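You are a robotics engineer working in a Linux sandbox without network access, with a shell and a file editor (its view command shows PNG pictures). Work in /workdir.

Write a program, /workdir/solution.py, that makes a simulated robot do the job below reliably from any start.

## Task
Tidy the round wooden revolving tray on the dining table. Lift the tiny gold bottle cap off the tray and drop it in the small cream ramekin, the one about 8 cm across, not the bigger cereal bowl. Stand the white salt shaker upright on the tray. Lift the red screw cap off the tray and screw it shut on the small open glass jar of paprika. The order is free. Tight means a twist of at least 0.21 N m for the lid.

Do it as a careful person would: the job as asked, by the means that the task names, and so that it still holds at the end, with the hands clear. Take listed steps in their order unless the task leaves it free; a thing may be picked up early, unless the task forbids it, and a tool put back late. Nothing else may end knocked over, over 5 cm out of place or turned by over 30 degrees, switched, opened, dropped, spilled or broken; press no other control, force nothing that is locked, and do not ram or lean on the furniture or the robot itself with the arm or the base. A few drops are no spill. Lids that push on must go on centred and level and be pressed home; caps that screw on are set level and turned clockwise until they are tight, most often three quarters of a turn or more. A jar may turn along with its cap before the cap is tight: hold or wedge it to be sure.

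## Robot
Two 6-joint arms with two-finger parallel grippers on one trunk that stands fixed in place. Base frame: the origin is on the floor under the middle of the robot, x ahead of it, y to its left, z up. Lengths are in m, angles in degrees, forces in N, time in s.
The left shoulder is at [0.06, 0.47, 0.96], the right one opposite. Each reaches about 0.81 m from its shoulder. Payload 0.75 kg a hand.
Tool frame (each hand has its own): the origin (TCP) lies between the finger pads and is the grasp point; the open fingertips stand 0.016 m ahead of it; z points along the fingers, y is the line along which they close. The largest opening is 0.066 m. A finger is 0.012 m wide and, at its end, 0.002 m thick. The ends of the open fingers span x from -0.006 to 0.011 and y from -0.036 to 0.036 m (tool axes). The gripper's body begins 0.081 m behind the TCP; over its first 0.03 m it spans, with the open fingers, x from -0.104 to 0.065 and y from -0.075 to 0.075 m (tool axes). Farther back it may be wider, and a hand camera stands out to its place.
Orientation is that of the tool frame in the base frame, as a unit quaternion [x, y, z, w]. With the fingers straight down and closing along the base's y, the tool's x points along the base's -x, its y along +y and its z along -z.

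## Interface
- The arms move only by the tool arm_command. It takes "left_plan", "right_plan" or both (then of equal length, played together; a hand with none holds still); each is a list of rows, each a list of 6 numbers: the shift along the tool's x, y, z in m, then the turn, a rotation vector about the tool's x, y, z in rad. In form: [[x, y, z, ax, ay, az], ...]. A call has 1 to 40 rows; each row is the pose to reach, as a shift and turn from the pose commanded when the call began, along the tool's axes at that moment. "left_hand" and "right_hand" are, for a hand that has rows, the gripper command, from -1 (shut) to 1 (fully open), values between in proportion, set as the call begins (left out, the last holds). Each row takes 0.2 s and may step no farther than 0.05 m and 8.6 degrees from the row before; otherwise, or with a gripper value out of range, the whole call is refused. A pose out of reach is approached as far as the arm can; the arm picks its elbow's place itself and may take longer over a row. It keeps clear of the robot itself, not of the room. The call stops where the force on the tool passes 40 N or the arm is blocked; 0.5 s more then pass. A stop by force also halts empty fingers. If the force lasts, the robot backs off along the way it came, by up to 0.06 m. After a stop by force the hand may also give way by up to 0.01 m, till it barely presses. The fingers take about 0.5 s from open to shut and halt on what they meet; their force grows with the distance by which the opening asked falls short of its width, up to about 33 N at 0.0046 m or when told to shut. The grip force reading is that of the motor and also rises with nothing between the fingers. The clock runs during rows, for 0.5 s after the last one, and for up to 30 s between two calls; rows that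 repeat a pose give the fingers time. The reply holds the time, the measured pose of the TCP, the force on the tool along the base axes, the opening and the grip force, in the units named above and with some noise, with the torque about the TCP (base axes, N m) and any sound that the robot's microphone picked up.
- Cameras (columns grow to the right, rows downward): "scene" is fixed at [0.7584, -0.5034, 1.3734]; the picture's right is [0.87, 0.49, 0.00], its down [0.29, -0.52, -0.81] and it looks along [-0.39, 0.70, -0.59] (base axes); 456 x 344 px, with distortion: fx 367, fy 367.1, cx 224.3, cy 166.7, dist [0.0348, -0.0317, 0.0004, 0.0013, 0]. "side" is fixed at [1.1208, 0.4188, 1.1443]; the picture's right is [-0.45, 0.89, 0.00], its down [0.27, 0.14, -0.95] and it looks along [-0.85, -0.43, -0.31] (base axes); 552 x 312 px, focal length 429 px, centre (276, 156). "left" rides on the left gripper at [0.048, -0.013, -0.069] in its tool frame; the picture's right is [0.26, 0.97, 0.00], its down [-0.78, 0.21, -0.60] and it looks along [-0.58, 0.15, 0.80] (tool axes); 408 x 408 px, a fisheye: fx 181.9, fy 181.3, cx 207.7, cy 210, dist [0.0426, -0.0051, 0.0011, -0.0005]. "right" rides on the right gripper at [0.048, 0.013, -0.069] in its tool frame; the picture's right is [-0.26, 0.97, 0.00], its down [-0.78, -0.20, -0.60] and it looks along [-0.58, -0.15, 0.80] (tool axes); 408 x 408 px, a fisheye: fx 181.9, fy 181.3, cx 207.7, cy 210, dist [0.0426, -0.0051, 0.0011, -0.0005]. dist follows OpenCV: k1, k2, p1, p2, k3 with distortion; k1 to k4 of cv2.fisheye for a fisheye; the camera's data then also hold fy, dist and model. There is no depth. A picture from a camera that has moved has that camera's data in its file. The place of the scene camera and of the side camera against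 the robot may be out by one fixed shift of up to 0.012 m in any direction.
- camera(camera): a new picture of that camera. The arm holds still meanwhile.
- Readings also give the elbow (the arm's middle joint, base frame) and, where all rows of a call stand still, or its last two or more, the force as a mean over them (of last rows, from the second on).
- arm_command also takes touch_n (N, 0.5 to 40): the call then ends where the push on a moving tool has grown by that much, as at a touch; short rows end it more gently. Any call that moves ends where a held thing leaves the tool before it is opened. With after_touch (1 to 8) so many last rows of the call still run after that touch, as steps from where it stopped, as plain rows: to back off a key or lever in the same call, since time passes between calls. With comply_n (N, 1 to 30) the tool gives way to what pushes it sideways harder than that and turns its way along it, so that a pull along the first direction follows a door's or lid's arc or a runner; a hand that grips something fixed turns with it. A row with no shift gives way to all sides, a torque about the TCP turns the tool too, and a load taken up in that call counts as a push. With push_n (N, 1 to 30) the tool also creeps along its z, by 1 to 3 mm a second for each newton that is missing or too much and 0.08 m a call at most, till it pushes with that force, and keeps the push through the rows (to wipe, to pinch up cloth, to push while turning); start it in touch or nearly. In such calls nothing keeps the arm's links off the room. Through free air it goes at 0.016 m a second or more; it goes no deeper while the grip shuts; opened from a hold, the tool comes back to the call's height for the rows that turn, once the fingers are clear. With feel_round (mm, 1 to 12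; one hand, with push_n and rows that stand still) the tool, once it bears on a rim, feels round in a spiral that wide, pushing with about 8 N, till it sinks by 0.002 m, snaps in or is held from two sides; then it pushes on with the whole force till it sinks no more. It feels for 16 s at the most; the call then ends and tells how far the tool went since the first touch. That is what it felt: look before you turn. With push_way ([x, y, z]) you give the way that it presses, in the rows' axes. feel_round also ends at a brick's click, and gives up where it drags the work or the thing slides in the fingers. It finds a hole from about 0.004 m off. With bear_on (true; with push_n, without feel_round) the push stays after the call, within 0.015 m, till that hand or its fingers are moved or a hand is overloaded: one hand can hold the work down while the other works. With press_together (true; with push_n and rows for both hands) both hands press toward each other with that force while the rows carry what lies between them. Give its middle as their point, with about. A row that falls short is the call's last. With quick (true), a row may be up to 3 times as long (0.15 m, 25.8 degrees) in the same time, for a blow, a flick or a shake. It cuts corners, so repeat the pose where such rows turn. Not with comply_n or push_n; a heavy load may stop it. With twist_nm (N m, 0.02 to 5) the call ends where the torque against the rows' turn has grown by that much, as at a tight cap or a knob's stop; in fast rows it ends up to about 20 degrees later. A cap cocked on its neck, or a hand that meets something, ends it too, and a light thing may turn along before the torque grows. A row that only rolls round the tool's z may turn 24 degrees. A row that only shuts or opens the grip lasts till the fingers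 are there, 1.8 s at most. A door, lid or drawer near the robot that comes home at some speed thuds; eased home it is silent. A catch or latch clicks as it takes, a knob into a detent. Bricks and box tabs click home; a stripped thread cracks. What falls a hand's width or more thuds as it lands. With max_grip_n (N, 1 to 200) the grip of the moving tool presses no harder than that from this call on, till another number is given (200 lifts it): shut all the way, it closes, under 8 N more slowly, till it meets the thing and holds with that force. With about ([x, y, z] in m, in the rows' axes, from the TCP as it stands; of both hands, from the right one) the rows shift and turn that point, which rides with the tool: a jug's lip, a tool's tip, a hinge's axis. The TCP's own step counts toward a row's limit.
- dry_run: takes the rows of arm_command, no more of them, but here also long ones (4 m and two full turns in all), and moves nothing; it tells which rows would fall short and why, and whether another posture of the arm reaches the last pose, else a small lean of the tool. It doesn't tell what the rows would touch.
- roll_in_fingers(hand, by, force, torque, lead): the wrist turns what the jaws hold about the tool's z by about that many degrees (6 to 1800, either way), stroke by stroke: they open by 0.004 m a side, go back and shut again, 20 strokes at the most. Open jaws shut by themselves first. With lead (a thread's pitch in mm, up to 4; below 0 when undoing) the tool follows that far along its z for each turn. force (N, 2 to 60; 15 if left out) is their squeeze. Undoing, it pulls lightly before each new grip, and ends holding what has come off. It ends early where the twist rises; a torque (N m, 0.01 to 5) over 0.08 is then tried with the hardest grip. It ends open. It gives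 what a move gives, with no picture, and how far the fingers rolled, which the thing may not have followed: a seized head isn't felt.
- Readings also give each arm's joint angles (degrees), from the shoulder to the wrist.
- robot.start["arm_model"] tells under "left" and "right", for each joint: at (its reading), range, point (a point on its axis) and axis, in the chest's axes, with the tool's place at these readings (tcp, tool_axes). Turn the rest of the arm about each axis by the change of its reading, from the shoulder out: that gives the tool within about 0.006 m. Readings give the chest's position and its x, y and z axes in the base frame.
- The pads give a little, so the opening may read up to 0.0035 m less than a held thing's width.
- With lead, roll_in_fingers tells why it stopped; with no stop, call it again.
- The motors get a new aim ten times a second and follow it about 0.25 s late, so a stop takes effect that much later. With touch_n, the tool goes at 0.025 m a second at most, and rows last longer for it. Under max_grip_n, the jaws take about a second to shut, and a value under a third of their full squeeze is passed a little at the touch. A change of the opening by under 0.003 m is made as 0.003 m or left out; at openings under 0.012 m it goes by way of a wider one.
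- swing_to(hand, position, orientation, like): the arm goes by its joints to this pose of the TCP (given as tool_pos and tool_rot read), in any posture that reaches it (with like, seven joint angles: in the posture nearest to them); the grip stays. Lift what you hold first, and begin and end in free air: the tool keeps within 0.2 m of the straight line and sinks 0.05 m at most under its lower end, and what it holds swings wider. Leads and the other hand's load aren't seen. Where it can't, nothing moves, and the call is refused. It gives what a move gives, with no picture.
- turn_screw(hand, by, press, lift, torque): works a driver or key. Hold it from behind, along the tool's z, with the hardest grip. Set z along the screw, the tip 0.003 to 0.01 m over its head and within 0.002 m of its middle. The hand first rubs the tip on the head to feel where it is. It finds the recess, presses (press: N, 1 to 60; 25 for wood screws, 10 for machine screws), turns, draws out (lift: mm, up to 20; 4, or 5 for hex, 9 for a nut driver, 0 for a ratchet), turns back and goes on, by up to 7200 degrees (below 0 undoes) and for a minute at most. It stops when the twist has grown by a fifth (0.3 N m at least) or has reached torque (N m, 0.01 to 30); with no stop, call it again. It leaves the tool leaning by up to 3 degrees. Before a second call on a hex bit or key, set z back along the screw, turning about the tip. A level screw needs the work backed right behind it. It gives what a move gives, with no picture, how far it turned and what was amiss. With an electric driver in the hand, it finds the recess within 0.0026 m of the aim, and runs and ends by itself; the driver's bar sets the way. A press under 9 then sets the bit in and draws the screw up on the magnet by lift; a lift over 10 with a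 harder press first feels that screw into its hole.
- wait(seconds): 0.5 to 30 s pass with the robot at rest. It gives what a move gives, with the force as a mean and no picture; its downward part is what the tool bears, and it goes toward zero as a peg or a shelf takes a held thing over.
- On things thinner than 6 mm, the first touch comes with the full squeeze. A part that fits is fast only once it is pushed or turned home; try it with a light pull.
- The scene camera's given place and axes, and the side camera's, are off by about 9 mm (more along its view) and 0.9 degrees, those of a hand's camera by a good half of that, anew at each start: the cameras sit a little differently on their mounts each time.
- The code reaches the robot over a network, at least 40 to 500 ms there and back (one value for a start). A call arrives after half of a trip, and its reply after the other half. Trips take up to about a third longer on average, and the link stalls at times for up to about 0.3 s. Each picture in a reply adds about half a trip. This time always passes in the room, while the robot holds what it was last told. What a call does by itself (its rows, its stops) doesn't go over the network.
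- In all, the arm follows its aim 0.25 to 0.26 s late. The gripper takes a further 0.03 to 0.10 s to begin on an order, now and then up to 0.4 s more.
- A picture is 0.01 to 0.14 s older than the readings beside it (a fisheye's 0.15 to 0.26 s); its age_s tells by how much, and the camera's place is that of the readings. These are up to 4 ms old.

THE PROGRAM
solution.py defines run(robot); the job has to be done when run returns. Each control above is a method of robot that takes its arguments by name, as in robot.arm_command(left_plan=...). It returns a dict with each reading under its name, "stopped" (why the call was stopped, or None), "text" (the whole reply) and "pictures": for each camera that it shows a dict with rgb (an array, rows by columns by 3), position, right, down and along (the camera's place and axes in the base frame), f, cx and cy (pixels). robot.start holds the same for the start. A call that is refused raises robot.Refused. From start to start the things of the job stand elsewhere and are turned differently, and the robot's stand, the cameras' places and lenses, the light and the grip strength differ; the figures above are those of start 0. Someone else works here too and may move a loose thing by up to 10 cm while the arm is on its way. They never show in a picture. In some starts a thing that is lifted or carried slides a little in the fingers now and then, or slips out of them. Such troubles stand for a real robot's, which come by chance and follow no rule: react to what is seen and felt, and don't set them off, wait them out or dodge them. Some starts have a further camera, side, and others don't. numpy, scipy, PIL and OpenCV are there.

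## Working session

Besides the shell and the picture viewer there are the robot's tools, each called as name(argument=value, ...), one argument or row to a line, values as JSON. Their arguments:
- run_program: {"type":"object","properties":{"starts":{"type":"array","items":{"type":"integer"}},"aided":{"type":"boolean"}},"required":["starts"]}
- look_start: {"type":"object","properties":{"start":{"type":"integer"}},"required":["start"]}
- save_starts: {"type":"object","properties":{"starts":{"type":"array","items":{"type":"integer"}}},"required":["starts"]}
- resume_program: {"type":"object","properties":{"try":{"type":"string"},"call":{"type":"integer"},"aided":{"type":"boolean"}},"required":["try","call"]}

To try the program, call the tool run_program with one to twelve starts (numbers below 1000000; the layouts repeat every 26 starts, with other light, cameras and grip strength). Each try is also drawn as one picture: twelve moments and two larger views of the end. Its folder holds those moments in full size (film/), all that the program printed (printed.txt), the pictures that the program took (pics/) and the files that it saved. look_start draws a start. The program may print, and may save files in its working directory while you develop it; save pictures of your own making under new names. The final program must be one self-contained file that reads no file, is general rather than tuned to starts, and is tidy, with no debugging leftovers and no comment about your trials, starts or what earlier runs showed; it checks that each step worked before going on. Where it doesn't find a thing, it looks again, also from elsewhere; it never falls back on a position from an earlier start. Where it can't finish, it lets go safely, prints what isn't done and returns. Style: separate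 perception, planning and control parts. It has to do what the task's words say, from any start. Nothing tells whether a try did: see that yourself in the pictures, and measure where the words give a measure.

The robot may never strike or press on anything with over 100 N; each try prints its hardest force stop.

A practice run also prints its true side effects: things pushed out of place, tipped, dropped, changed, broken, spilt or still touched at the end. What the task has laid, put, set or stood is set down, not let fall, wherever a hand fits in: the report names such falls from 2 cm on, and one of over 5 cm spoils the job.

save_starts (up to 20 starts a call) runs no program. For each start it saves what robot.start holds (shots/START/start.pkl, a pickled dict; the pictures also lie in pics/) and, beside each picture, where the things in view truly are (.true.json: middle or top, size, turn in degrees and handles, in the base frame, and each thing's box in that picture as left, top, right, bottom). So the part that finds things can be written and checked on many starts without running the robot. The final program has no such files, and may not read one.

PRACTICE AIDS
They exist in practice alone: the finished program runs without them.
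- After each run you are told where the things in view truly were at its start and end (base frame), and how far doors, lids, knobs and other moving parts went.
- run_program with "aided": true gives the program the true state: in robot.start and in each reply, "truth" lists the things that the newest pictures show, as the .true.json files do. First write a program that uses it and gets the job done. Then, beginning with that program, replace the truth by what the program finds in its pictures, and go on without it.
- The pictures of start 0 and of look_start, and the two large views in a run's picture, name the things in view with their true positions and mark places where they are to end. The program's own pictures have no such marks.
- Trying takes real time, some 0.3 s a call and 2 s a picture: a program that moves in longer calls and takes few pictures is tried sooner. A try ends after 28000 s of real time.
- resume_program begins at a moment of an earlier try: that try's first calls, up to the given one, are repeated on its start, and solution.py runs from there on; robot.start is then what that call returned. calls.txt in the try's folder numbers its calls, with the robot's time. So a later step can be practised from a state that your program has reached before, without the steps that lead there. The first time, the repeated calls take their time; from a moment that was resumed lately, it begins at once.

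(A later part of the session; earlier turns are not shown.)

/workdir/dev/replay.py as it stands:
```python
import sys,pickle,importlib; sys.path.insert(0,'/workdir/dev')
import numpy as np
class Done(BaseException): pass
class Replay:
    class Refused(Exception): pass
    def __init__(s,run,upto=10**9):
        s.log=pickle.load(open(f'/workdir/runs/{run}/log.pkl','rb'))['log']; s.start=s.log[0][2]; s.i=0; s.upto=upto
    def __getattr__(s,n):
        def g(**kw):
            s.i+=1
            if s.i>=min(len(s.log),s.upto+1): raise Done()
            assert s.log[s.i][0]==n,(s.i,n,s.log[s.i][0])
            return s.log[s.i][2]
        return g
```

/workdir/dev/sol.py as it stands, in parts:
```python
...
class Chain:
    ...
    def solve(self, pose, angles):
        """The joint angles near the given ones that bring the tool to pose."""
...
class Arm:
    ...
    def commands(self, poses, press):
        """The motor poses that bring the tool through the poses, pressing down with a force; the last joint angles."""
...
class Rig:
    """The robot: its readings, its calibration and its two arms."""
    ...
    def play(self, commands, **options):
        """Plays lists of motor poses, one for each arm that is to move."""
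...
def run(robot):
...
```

View /tmp/o.png

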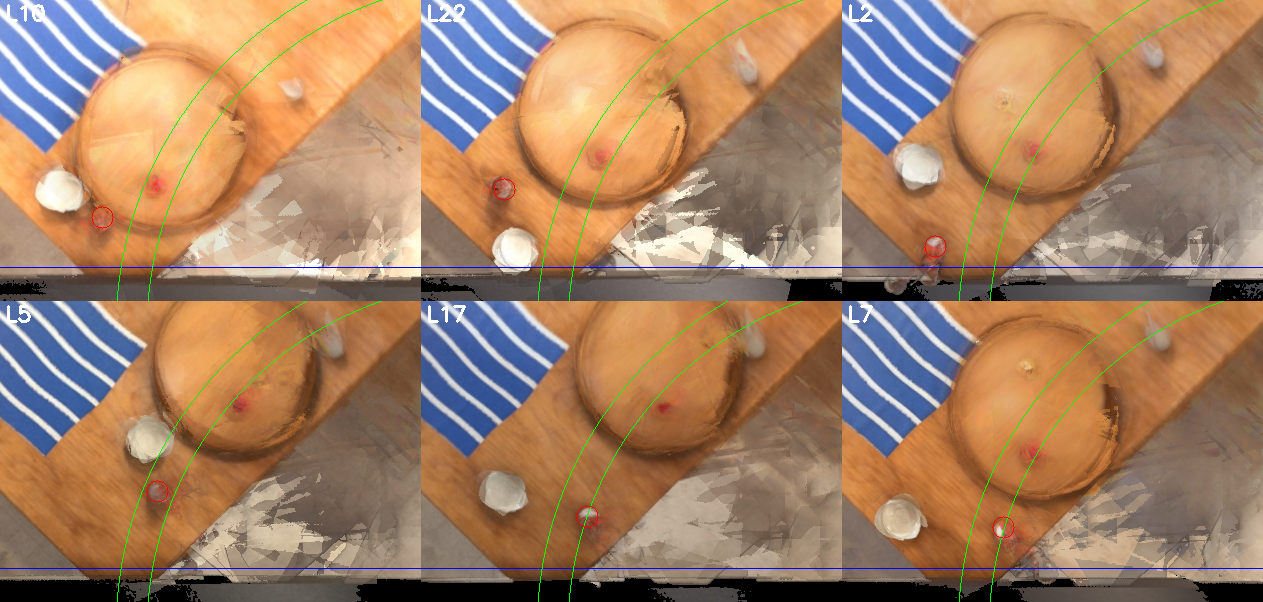

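```bash
cd /workdir/dev; grep -h "^ *\[63 " ../runs/020_start3/trace.txt | cut -c90-; cp sol.py sol_020.py; python3 - <<'E'
from replay import *
import sol_020 as S
np.set_printoptions(precision=1,suppress=True,linewidth=200)
r=Replay('020_start3',63); play=S.Rig.play
def p(self,commands,**o):
    if r.i==62:
        for a,cs in commands.items():
            q=a.angles
            for k,c in enumerate(cs): q=a.chain.solve(c,q); print(k+1,q/S.DEG)
            print(a.chain.limits/S.DEG)
    return play(self,commands,**o)
S.Rig.play=p
try: S.run(r)
except Done: pass
print(r.log[63][2]['left_joint angles'])
E
```

```text
hand out of reach, approached as far as the arm can', "row 12 (row 12: the arm can't take that pose from this posture; short by 0.007 m and 1.0 degrees)")]
1 [ -0.8 -21.4 106.1   0.1  93.9  -0.4]
2 [  2.4 -19.7 108.9   0.4  86.5  -0.6]
3 [  5.5 -19.5 111.5   0.8  78.9  -0.8]
4 [  8.7 -19.  114.3   1.2  71.   -1. ]
5 [ 11.9 -18.4 117.    1.7  62.9  -1.2]
6 [ 15.1 -17.3 119.7   2.3  54.4  -1.6]
7 [ 18.4 -15.9 122.3   3.1  45.7  -2.1]
8 [ 21.8 -13.9 124.8   4.2  36.6  -3.1]
9 [ 25.2 -11.4 127.    6.   27.2  -4.7]
10 [ 28.6  -8.3 128.8   9.7  17.6  -8.2]
11 [ 32.   -4.5 130.2  20.9   8.1 -19.3]
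12 [  35.4   -0.1  131.   106.5    2.3 -104.7]
13 [  38.8    4.9  131.1  161.2   10.5 -159.3]
14 [  42.3   10.5  129.8  169.4   19.9 -167.4]
15 [  45.7   16.4  128.4  172.5   29.1 -170.3]
16 [  49.1   22.7  126.1  174.2   37.7 -171.8]
17 [  52.5   29.   123.   175.2   45.6 -172.6]
18 [  55.8   35.4  118.9  175.9   52.7 -173.2]
19 [  59.2   41.8  114.   176.5   58.8 -173.7]
20 [  62.5   48.2  108.1  176.9   64.1 -174. ]
21 [  62.5   48.2  108.1  176.9   64.1 -174. ]
[[-175.  175.]
 [-104.   70.]
 [   2.  178.]
 [-175.  175.]
 [-105.  126.]
 [-175.  175.]]
Trouble: a move was stopped (left hand out of reach, approached as far as the arm can)
[34.5, -2.3, 0.0, 130.2, 52.5, 3.5, -50.5]
```

```bash
cd /workdir/dev; wc -l src/*; cat build.sh; cat src/a_head.py src/b_geom.py src/c_cam.py
```

```text
   21 src/a_head.py
  126 src/b_geom.py
  166 src/c_cam.py
  148 src/d_find.py
  286 src/e_plan.py
  226 src/f_ctrl.py
  413 src/g_job.py
 1386 total
#!/bin/bash
cd /workdir/dev; cat src/*.py > sol.py; python3 -c "import sol"
"""Tidy the revolving tray: bottle cap into the ramekin, red cap onto the jar, salt shaker onto the tray.

Lengths are in metres and angles in radians. Poses are 4 x 4 matrices in the table frame: the
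robot's base frame, raised so that the table top is z = 0.
"""
import itertools
from typing import Callable, NamedTuple

import cv2
import numpy as np
from scipy.spatial.transform import Rotation

SIDES = ("left", "right")
UP = np.array([0.0, 0.0, 1.0])
DEG = np.pi / 180


class Trouble(Exception):
    """A step could not be done."""


# ======================================================================================
# Geometry
# ======================================================================================

def unit(v):
    return v / np.maximum(np.linalg.norm(v, axis=-1, keepdims=True), 1e-12)


def wrap(angle):
    return (angle + np.pi) % (2 * np.pi) - np.pi


def turn(rotvec):
    return cv2.Rodrigues(np.asarray(rotvec, float))[0]


def rotvec_of(matrix):
    return Rotation.from_matrix(matrix).as_rotvec()


def make_pose(position, rotation=np.eye(3)):
    pose = np.eye(4)
    pose[:3, :3], pose[:3, 3] = rotation, position
    return pose


def inverse(pose):
    return make_pose(-pose[:3, :3].T @ pose[:3, 3], pose[:3, :3].T)


def carry(pose, points):
    return np.asarray(points, float) @ pose[:3, :3].T + pose[:3, 3]


def raised(pose, height):
    return make_pose(height * UP) @ pose


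def apart(first, second):
    """The distance between points as seen from above."""
    return np.linalg.norm(np.asarray(first)[..., :2] - np.asarray(second)[..., :2], axis=-1)


def heading(origin, point):
    """The direction from origin to point as seen from above."""
    return np.arctan2(point[1] - origin[1], point[0] - origin[0])


def spokes(angles):
    return np.stack([np.cos(angles), np.sin(angles), np.zeros_like(angles)], -1)


def circle(middle, radius):
    """Points on a level circle."""
    return middle + radius * spokes(np.linspace(0, 2 * np.pi, 12 + int(radius * 800), endpoint=False))


def swivel(pivot, rotvec):
    """The motion that turns by rotvec about the point pivot."""
    rotation = turn(rotvec)
    return make_pose(pivot - rotation @ pivot, rotation)


def between(start, end):
    """The shift and rotation vector, along the table frame's axes, from one pose to another."""
    return np.r_[end[:3, 3] - start[:3, 3], rotvec_of(end[:3, :3] @ start[:3, :3].T)]


def nudged(pose, step):
    return make_pose(pose[:3, 3] + step[:3], turn(step[3:]) @ pose[:3, :3])


def from_axes(axes):
    """The rotation nearest to three rounded axes."""
    u, _, vt = np.linalg.svd(np.array(axes, float).T)
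    return u @ vt


class Chain:
    """The kinematics of one arm, in the base frame."""

    def __init__(self, model, chest):
        real = [i for i, axis in enumerate(model["axis"]) if any(axis)]
        self.index = real
        self.rest = np.array(model["at"])[real] * DEG
        self.limits = np.array(model["range"])[real] * DEG
        self.points = np.array(model["point"])[real] + chest
        self.axes = unit(np.array(model["axis"])[real])
        self.tool = make_pose(np.array(model["tcp"]) + chest, from_axes(model["tool_axes"]))
        self.shoulder = self.points[1]
        self.hand_length = np.linalg.norm(self.tool[:3, 3] - self.points[4])
        self.span = np.linalg.norm(np.diff(self.points[[1, 2, 4]], axis=0), axis=1).sum()

    def forward(self, angles):
        """The tool's pose, the joints' places and the joints' axes."""
        motion, points, axes = np.eye(4), [], []
        for point, axis, angle in zip(self.points, self.axes, angles - self.rest):
            points.append(carry(motion, point))
            axes.append(motion[:3, :3] @ axis)
            motion = motion @ swivel(point, axis * angle)
        return motion @ self.tool, np.array(points), np.array(axes)

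    def slopes(self, angles):
        """The tool's pose, and how it shifts and turns with each joint."""
        tool, points, axes = self.forward(angles)
        return tool, np.vstack([np.cross(axes, tool[:3, 3] - points).T, axes.T])

    def solve(self, pose, angles):
        """The joint angles near the given ones that bring the tool to pose."""
        for _ in range(40):
            tool, slopes = self.slopes(angles)
            error = between(tool, pose)
            if np.abs(error).max() < 1e-5:
                break
            step = np.linalg.solve(slopes.T @ slopes + 1e-5 * np.eye(6), slopes.T @ error)
            angles = angles + step / max(1.0, np.abs(step).max() / 0.3)
        return angles

    def blend(self, pose, angles):
        """The joint angles that best agree with a rounded reading of the pose and of the angles."""
        tool, slopes = self.slopes(angles)
        weight = np.repeat([1 / 0.0001, 1 / (0.07 * DEG)], 3) ** 2
        normal = slopes.T @ (slopes * weight[:, None]) + np.eye(6) / (0.035 * DEG) ** 2
        return angles + np.linalg.solve(normal, slopes.T @ (weight * between(tool, pose)))


# ======================================================================================
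# Perception: cameras and calibration
# ======================================================================================

class View:
    """A picture with its camera's lens and place."""

    FINGER_TIP = np.array([(x, y, 0.018) for x in (-0.004, 0.005) for y in (-0.002, 0.005)])
    FINGER_ROOT = np.array([(x, y, -0.055) for x in (-0.026, 0.025) for y in (-0.001, 0.04)])

    def __init__(self, picture):
        self.rgb = np.ascontiguousarray(picture["rgb"])
        self.pose = make_pose(picture["position"], from_axes([picture[k] for k in ("right", "down", "along")]))
        self.focal = np.array([picture["f"], picture.get("fy", picture["f"])], float)
        self.centre = np.array([picture["cx"], picture["cy"]], float)
        self.fisheye = picture.get("model") == "fisheye"
        self.dist = np.array(picture.get("dist", np.zeros(5)), float)
        self.clear = np.ones(self.rgb.shape[:2], np.uint8)    # 1 where the hand hides nothing

    @property
    def eye(self):
        return self.pose[:3, 3]

    def _bend(self, angle):
        return 1 + sum(k * angle ** (2 * i + 2) for i, k in enumerate(self.dist))

    def project(self, points):
        local = (np.asarray(points, float) - self.eye) @ self.pose[:3, :3]
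        if self.fisheye:
            radius = np.hypot(local[..., 0], local[..., 1]) + 1e-12
            angle = np.minimum(np.arctan2(radius, local[..., 2]), 1.6)
            flat = local[..., :2] * (angle * self._bend(angle) / radius)[..., None]
        else:
            k1, k2, p1, p2, k3 = self.dist
            x, y = np.moveaxis(np.clip(local[..., :2] / np.maximum(local[..., 2:], 1e-6), -1.2, 1.2), -1, 0)
            r2 = x * x + y * y
            gain = 1 + r2 * (k1 + r2 * (k2 + r2 * k3))
            flat = np.stack([x * gain + 2 * p1 * x * y + p2 * (r2 + 2 * x * x),
                             y * gain + p1 * (r2 + 2 * y * y) + 2 * p2 * x * y], -1)
        return flat * self.focal + self.centre

    def bearings(self, pixels):
        """Unit rays through the pixels of a hand camera, along the camera's own axes."""
        flat = (np.asarray(pixels, float) - self.centre) / self.focal
        angle = bent = np.linalg.norm(flat, axis=-1, keepdims=True) + 1e-12
        for _ in range(8):
            angle = bent / self._bend(angle)
        return np.concatenate([flat * np.sin(angle) / bent, np.cos(angle)], -1)

    def hide_hand(self, tool, gap):
        """Blanks out a hand camera's dark border, its own hand and a small thing between the fingers."""
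        rays = self.bearings(np.moveaxis(np.indices(self.clear.shape)[::-1], 0, -1))
        self.clear[(rays[..., 2] < 0.47) | (rays @ self.pose[:3, :3].T @ tool[:3, 2] < 0.25)] = 0
        share = np.linspace(0, 1, 30)[:, None, None]
        finger = (1 - share) * self.FINGER_TIP + share * self.FINGER_ROOT + (0, gap / 2, 0)
        pieces = [piece * (1, mirror, 1) for piece in np.hstack([finger[:-1], finger[1:]]) for mirror in (1, -1)]
        if gap < 0.045:
            pieces.append(np.vstack([circle(height * UP, gap / 2 + 0.003) for height in (gap - 0.042, 0.018)]))
        for piece in pieces:
            corners = np.round(self.project(carry(tool, piece))).astype(np.int32)
            cv2.fillConvexPoly(self.clear, cv2.convexHull(corners), 0)

    def sample(self, points):
        """The colours seen at a grid of points, and whether each is in clear view."""
        columns, rows = np.moveaxis(self.project(points).astype(np.float32), -1, 0)
        return (cv2.remap(self.rgb, columns, rows, cv2.INTER_LINEAR),
                cv2.remap(self.clear, columns, rows, cv2.INTER_NEAREST).astype(np.float32))


class Calibration:
    """What the readings get wrong: each joint's zero, each hand camera's mount, the table's height.

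    Features matched between the hand cameras' pictures must be seen along rays that meet, and
    those on the table top must meet in one level plane.
    """

    SPREAD = np.r_[np.tile([2 * DEG] * 6 + [0.004] * 3 + [0.35 * DEG] * 3, 2), 0.01]
    USUAL_TABLE_HEIGHT = 0.75

    def __init__(self, chains):
        self.chains = chains
        self.values = np.zeros(len(self.SPREAD))
        self.height_errors = dict.fromkeys(SIDES, 0.0)    # what each hand has found by touch

    def _of(self, side):
        return self.values[12 * SIDES.index(side):][:12]

    def to_table(self, side):
        return make_pose(-(self.USUAL_TABLE_HEIGHT + self.values[-1] + self.height_errors[side]) * UP)

    def zeros(self, side):
        return self._of(side)[:6]

    def tool_pose(self, side, angles):
        return self.to_table(side) @ self.chains[side].forward(angles + self.zeros(side))[0]

    def camera_pose(self, side, angles, read_pose):
        mount = inverse(self.chains[side].forward(angles)[0]) @ read_pose
        return self.tool_pose(side, angles) @ nudged(mount, self._of(side)[6:])

    def fit(self, shots):
        """Fits to shots, a list of (side, joint angles, view as read); gives the agreeing matches' count."""
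        features = [self._features(view) for _, _, view in shots]
        for gate, scales in ((0.2, (0.06, 0.04, 0.02, 0.01, 0.006, 0.004, 0.003)), (0.02, (0.003,) + (0.002,) * 5)):
            matches = self._match(features, self._poses(shots), gate)
            for scale in scales:
                self._improve(shots, matches, scale, with_table=gate < 0.1)
        return int((np.abs(self._misfit(shots, matches)[0]) < 0.004).sum())

    def _poses(self, shots):
        return np.array([self.camera_pose(side, angles, view.pose) for side, angles, view in shots])

    @staticmethod
    def _features(view):
        lit = (cv2.medianBlur(view.rgb.max(2), 9) > 60).astype(np.uint8)
        sift = cv2.SIFT_create(1200, contrastThreshold=0.008, edgeThreshold=8, enable_precise_upscale=True)
        points, looks = sift.detectAndCompute(cv2.cvtColor(view.rgb, cv2.COLOR_RGB2GRAY),
                                              cv2.erode(lit, np.ones((7, 7), np.uint8)))
        if len(points) < 2:
            return np.zeros((0, 3)), np.zeros((0, 128))
        return view.bearings([p.pt for p in points]), np.sqrt(looks / looks.sum(1, keepdims=True))

    @staticmethod
    def _match(features, poses, gate):
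        found = [np.zeros((0, 8))]
        for i, j in itertools.combinations(range(len(poses)), 2):
            (rays_i, looks_i), (rays_j, looks_j) = features[i], features[j]
            if not (len(rays_i) and len(rays_j)):
                continue
            planes = unit(np.cross(rays_i @ poses[i, :3, :3].T, poses[j, :3, 3] - poses[i, :3, 3]))
            unlike = np.sqrt(np.maximum(0, 2 - 2 * looks_i @ looks_j.T))
            unlike[np.abs(planes @ poses[j, :3, :3] @ rays_j.T) > gate] = 9
            best, second = np.partition(unlike, 1, axis=1)[:, :2].T
            mate = unlike.argmin(1)
            keep = (best < 0.8 * second) & (best < 0.45) & (unlike.argmin(0)[mate] == np.arange(len(mate)))
            keep &= np.linalg.norm(rays_i - rays_j[mate], axis=1) > 0.02    # else it rides with the hand
            found.append(np.c_[np.tile([i, j], (keep.sum(), 1)), rays_i[keep], rays_j[mate[keep]]])
        return np.vstack(found)

    def _misfit(self, shots, matches):
        """For each match, as angles: by how much its rays miss each other, and miss on the table top."""
        poses = self._poses(shots)
        first, second = poses[matches[:, 0].astype(int)], poses[matches[:, 1].astype(int)]
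        u = np.einsum("nij,nj->ni", first[:, :3, :3], matches[:, 2:5])
        v = np.einsum("nij,nj->ni", second[:, :3, :3], matches[:, 5:8])
        base = second[:, :3, 3] - first[:, :3, 3]
        across_u, across_v = np.cross(base, u), np.cross(base, v)
        miss = (across_u * v).sum(1) / np.sqrt((across_u ** 2 + across_v ** 2).sum(1) + 1e-12)
        on_table = u * (first[:, 2, 3] / np.maximum(-u[:, 2], 1e-3))[:, None]
        along = (np.cross(unit(on_table - base), v) * unit(across_u)).sum(1) / 2
        return miss, np.where((u[:, 2] < -0.5) & (v[:, 2] < -0.5), along, 1.0)

    def _improve(self, shots, matches, scale, with_table):
        misfit = np.concatenate(self._misfit(shots, matches))
        weight = 1 / (1 + (misfit / scale) ** 2) ** 2
        weight[len(matches):] *= weight[:len(matches)] * with_table
        weight /= (3 * scale) ** 2
        slopes = np.zeros((len(misfit), len(self.values)))
        for k in range(len(self.values)):
            self.values[k] += 1e-6
            slopes[:, k] = (np.concatenate(self._misfit(shots, matches)) - misfit) / 1e-6
            self.values[k] -= 1e-6
        normal = slopes.T @ (slopes * weight[:, None]) + np.diag(self.SPREAD ** -2)
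        self.values -= np.linalg.solve(normal, slopes.T @ (weight * misfit) + self.values / self.SPREAD ** 2)
```

```bash
cd /workdir/dev; cat src/d_find.py
```

```text
# ======================================================================================
# Perception: finding the things
# ======================================================================================

def ramp(value, nothing, full):
    return np.clip((value - nothing) / (full - nothing), 0, 1)


def hue_and_chroma(rgb):
    """Hue from 0 (red) to 1 (yellow), and chroma from 0 (grey) to 1, for warm colours."""
    red, green, blue = np.moveaxis(rgb.astype(np.float32), -1, 0)
    return (green - blue) / np.maximum(red - blue, 1), (red - blue) / np.maximum(red, 1)


def red(rgb):
    hue, chroma = hue_and_chroma(rgb)
    return ramp(hue, 0.36, 0.26) * ramp(chroma, 0.08, 0.18)


def glossy_red(rgb):
    return np.maximum(red(rgb), 0.75 * ramp(rgb.min(-1), 190.0, 220.0))


def pale(rgb):
    return ramp(np.abs(hue_and_chroma(rgb)[1]), 0.42, 0.28) * ramp(rgb.max(-1), 80.0, 130.0)


def glossy_gold(rgb):
    hue, chroma = hue_and_chroma(rgb)
    return np.maximum(ramp(hue, 0.25, 0.55), ramp(chroma, 0.2, 0.1)) * ramp(rgb.max(-1), 50.0, 80.0)


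def wooden(rgb):
    hue, chroma = hue_and_chroma(rgb)
    return ramp(np.abs(hue - 0.5), 0.25, 0.15) * ramp(chroma, 0.25, 0.4)


class Shape(NamedTuple):
    """A round thing, and how it is known from above: by a circular edge and by a coloured patch."""

    name: str
    radius: float
    height: float
    edge: tuple         # height and radius
    patch: tuple        # height and radius
    tint: Callable
    convincing: float   # the least score that counts as seeing it in a single picture


TRAY = Shape("tray", 0.165, 0.040, (0.027, 0.155), (0.027, 0.14), wooden, 0.25)
CAP = Shape("bottle cap", 0.0145, 0.006, (0.005, 0.0138), (0.006, 0.010), glossy_gold, 0.45)
LID = Shape("red cap", 0.0195, 0.018, (0.017, 0.019), (0.018, 0.015), glossy_red, 0.45)
RAMEKIN = Shape("ramekin", 0.042, 0.041, (0.040, 0.041), (0.038, 0.034), pale, 0.42)
SHAKER = Shape("salt shaker", 0.021, 0.082, (0.069, 0.0155), (0.072, 0.011), pale, 0.5)
JAR = Shape("jar", 0.0215, 0.1005, (0.099, 0.0165), (0.050, 0.012), red, 0.24)
CAPPED_JAR = Shape("capped jar", 0.0215, 0.106, (0.105, 0.019), (0.106, 0.016), glossy_red, 0.45)
TRAY_FLOOR = 0.027


def edge_directions(rgb):
    """The edges of a picture as complex numbers: the angle is twice the normal's, the size up to 1."""
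    lab = cv2.GaussianBlur(cv2.cvtColor(rgb, cv2.COLOR_RGB2Lab) * np.float32([0.6, 1.5, 1.5]), (0, 0), 0.9)
    slope = (cv2.Sobel(lab, -1, 0, 1) + 1j * cv2.Sobel(lab, -1, 1, 0)) / 8
    return (slope ** 2).sum(-1) / ((np.abs(slope) ** 2).sum(-1) + 3.0 ** 2)


def level_grid(middle, half, step):
    """Points in the level plane through middle, up to half away along x and along y."""
    xs, ys = (c + step * np.arange(-round(h / step), round(h / step) + 1) for c, h in zip(middle, half))
    return np.stack(np.meshgrid(xs, ys, middle[2], indexing="ij"), -1)[:, :, 0]


def score_places(shape, views, middle, half, step):
    """A grid of places for the thing's foot, and how well its edge and patch show at each, up to 1."""
    count = int(shape.edge[1] / step) + 4
    offsets = step * (np.arange(-count, count + 1)[:, None] + 1j * np.arange(-count, count + 1))
    ring = np.exp(-0.5 * ((np.abs(offsets) - shape.edge[1]) / (0.5 * step + 0.0002)) ** 2)
    ring, radial = ring / ring.sum(), np.exp(2j * np.angle(offsets))
    disc = (np.abs(offsets) <= shape.patch[1]) / (np.abs(offsets) <= shape.patch[1]).sum()
    grid = level_grid(middle, np.add(half, count * step), step)
    fit, tint, weights = np.zeros((3,) + grid.shape[:2])
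    for view in views:
        rgb, clear = view.sample(grid + shape.edge[0] * UP)
        clear = cv2.erode(clear, np.ones((3, 3)))
        edges, edge_seen = edge_directions(rgb) * clear, cv2.filter2D(clear, -1, ring)
        rgb, clear = view.sample(grid + shape.patch[0] * UP)
        patch_seen = cv2.filter2D(clear, -1, disc)
        sight = view.eye - grid - shape.edge[0] * UP
        weight = (ramp(edge_seen, 0.4, 0.9) * ramp(patch_seen, 0.2, 0.7)
                  * ramp(unit(sight)[..., 2], 0.45, 0.8) / (sight ** 2).sum(-1))
        fit += weight / np.maximum(edge_seen, 0.4) * (cv2.filter2D(edges.real, -1, ring * radial.real)
                                                      + cv2.filter2D(edges.imag, -1, ring * radial.imag))
        tint += weight / np.maximum(patch_seen, 0.2) * cv2.filter2D(shape.tint(rgb) * clear, -1, disc)
        weights += weight
    inner = (slice(count, -count),) * 2
    return grid[inner], (np.maximum(fit, 0) * tint ** 2 / (weights + 1.0) ** 3)[inner]


def red_edge(view, points, outward, reach):
    """How far along outward from each point a red thing ends, and how sharply."""
    along = np.arange(-reach, reach, 0.0001)
    rgb = view.sample(points[:, None] + along[:, None] * outward[:, None])[0]
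    fall = -np.gradient(cv2.GaussianBlur(rgb @ np.array([1.0, -2.0, 1.0]), (0, 0), 3, sigmaY=0.1), axis=1)
    return along[fall.argmax(1)], np.maximum(fall.max(1), 1e-6)


def robust_fit(slopes, values, weights, prior=0.0):
    """Least squares that pays little heed to values which are off by over a few tenths of a millimetre."""
    solution = np.zeros(slopes.shape[1])
    for scale in (0.004, 0.002, 0.001, 0.0005, 0.0003):
        weighted = slopes.T * weights / (1 + ((values - slopes @ solution) / scale) ** 2)
        solution = np.linalg.solve(weighted @ slopes + np.diag(prior + np.full(len(solution), 1e-6)), weighted @ values)
    return solution, np.mean(np.abs(values - slopes @ solution) < 0.0005)


def jar_axis(view, place):
    """The jar's place, from the disc of paprika that shows through its mouth from straight above."""
    outward, middle, radius = spokes(np.arange(0, 360, 5) * DEG), place + 0.07 * UP, 0.0142
    for reach in (0.005, 0.002):
        offsets, sharpness = red_edge(view, middle + radius * outward, outward, reach)
        change, agreement = robust_fit(np.c_[outward[:, :2], np.ones(len(outward))], offsets, sharpness)
        middle, radius = middle + (*change[:2], 0), radius + change[2]
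    return middle - 0.07 * UP if agreement > 0.6 else None


def held_lid(view, lid):
    """The pose of the held red cap's foot, from its near lower edge and its far upper edge."""
    fan = heading((0, 0), carry(inverse(lid), view.eye)) + np.arange(-54, 55, 3) * DEG
    outward = np.vstack([spokes(fan), -spokes(fan)])
    points = np.vstack([LID.radius * spokes(fan), 0.017 * UP - 0.0188 * spokes(fan)])
    for reach in (0.009, 0.003, 0.0015):
        offsets, sharpness = red_edge(view, carry(lid, points), outward @ lid[:3, :3].T, reach)
        sight = points - carry(inverse(lid), view.eye)
        slopes = np.c_[outward[:, :2], -(outward * sight).sum(1) / sight[:, 2]]
        shift, agreement = robust_fit(slopes, offsets, sharpness / sharpness.mean(), prior=np.array([0, 0, 0.3]))
        lid = lid @ make_pose(shift)
    return lid if agreement > 0.6 else None


def gold_share(view, ramekin):
    """How much of what shows through the ramekin's mouth is gold rather than cream."""
    grid = level_grid(ramekin + RAMEKIN.height * UP, (0.04, 0.04), 0.0007)
    rgb, clear = view.sample(grid)
    inside = (apart(grid, ramekin) < 0.033) & (clear > 0)
    chroma = hue_and_chroma(rgb)[1][inside]
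    return np.mean(chroma > np.median(chroma) + 0.2) if inside.any() else 0.0
```

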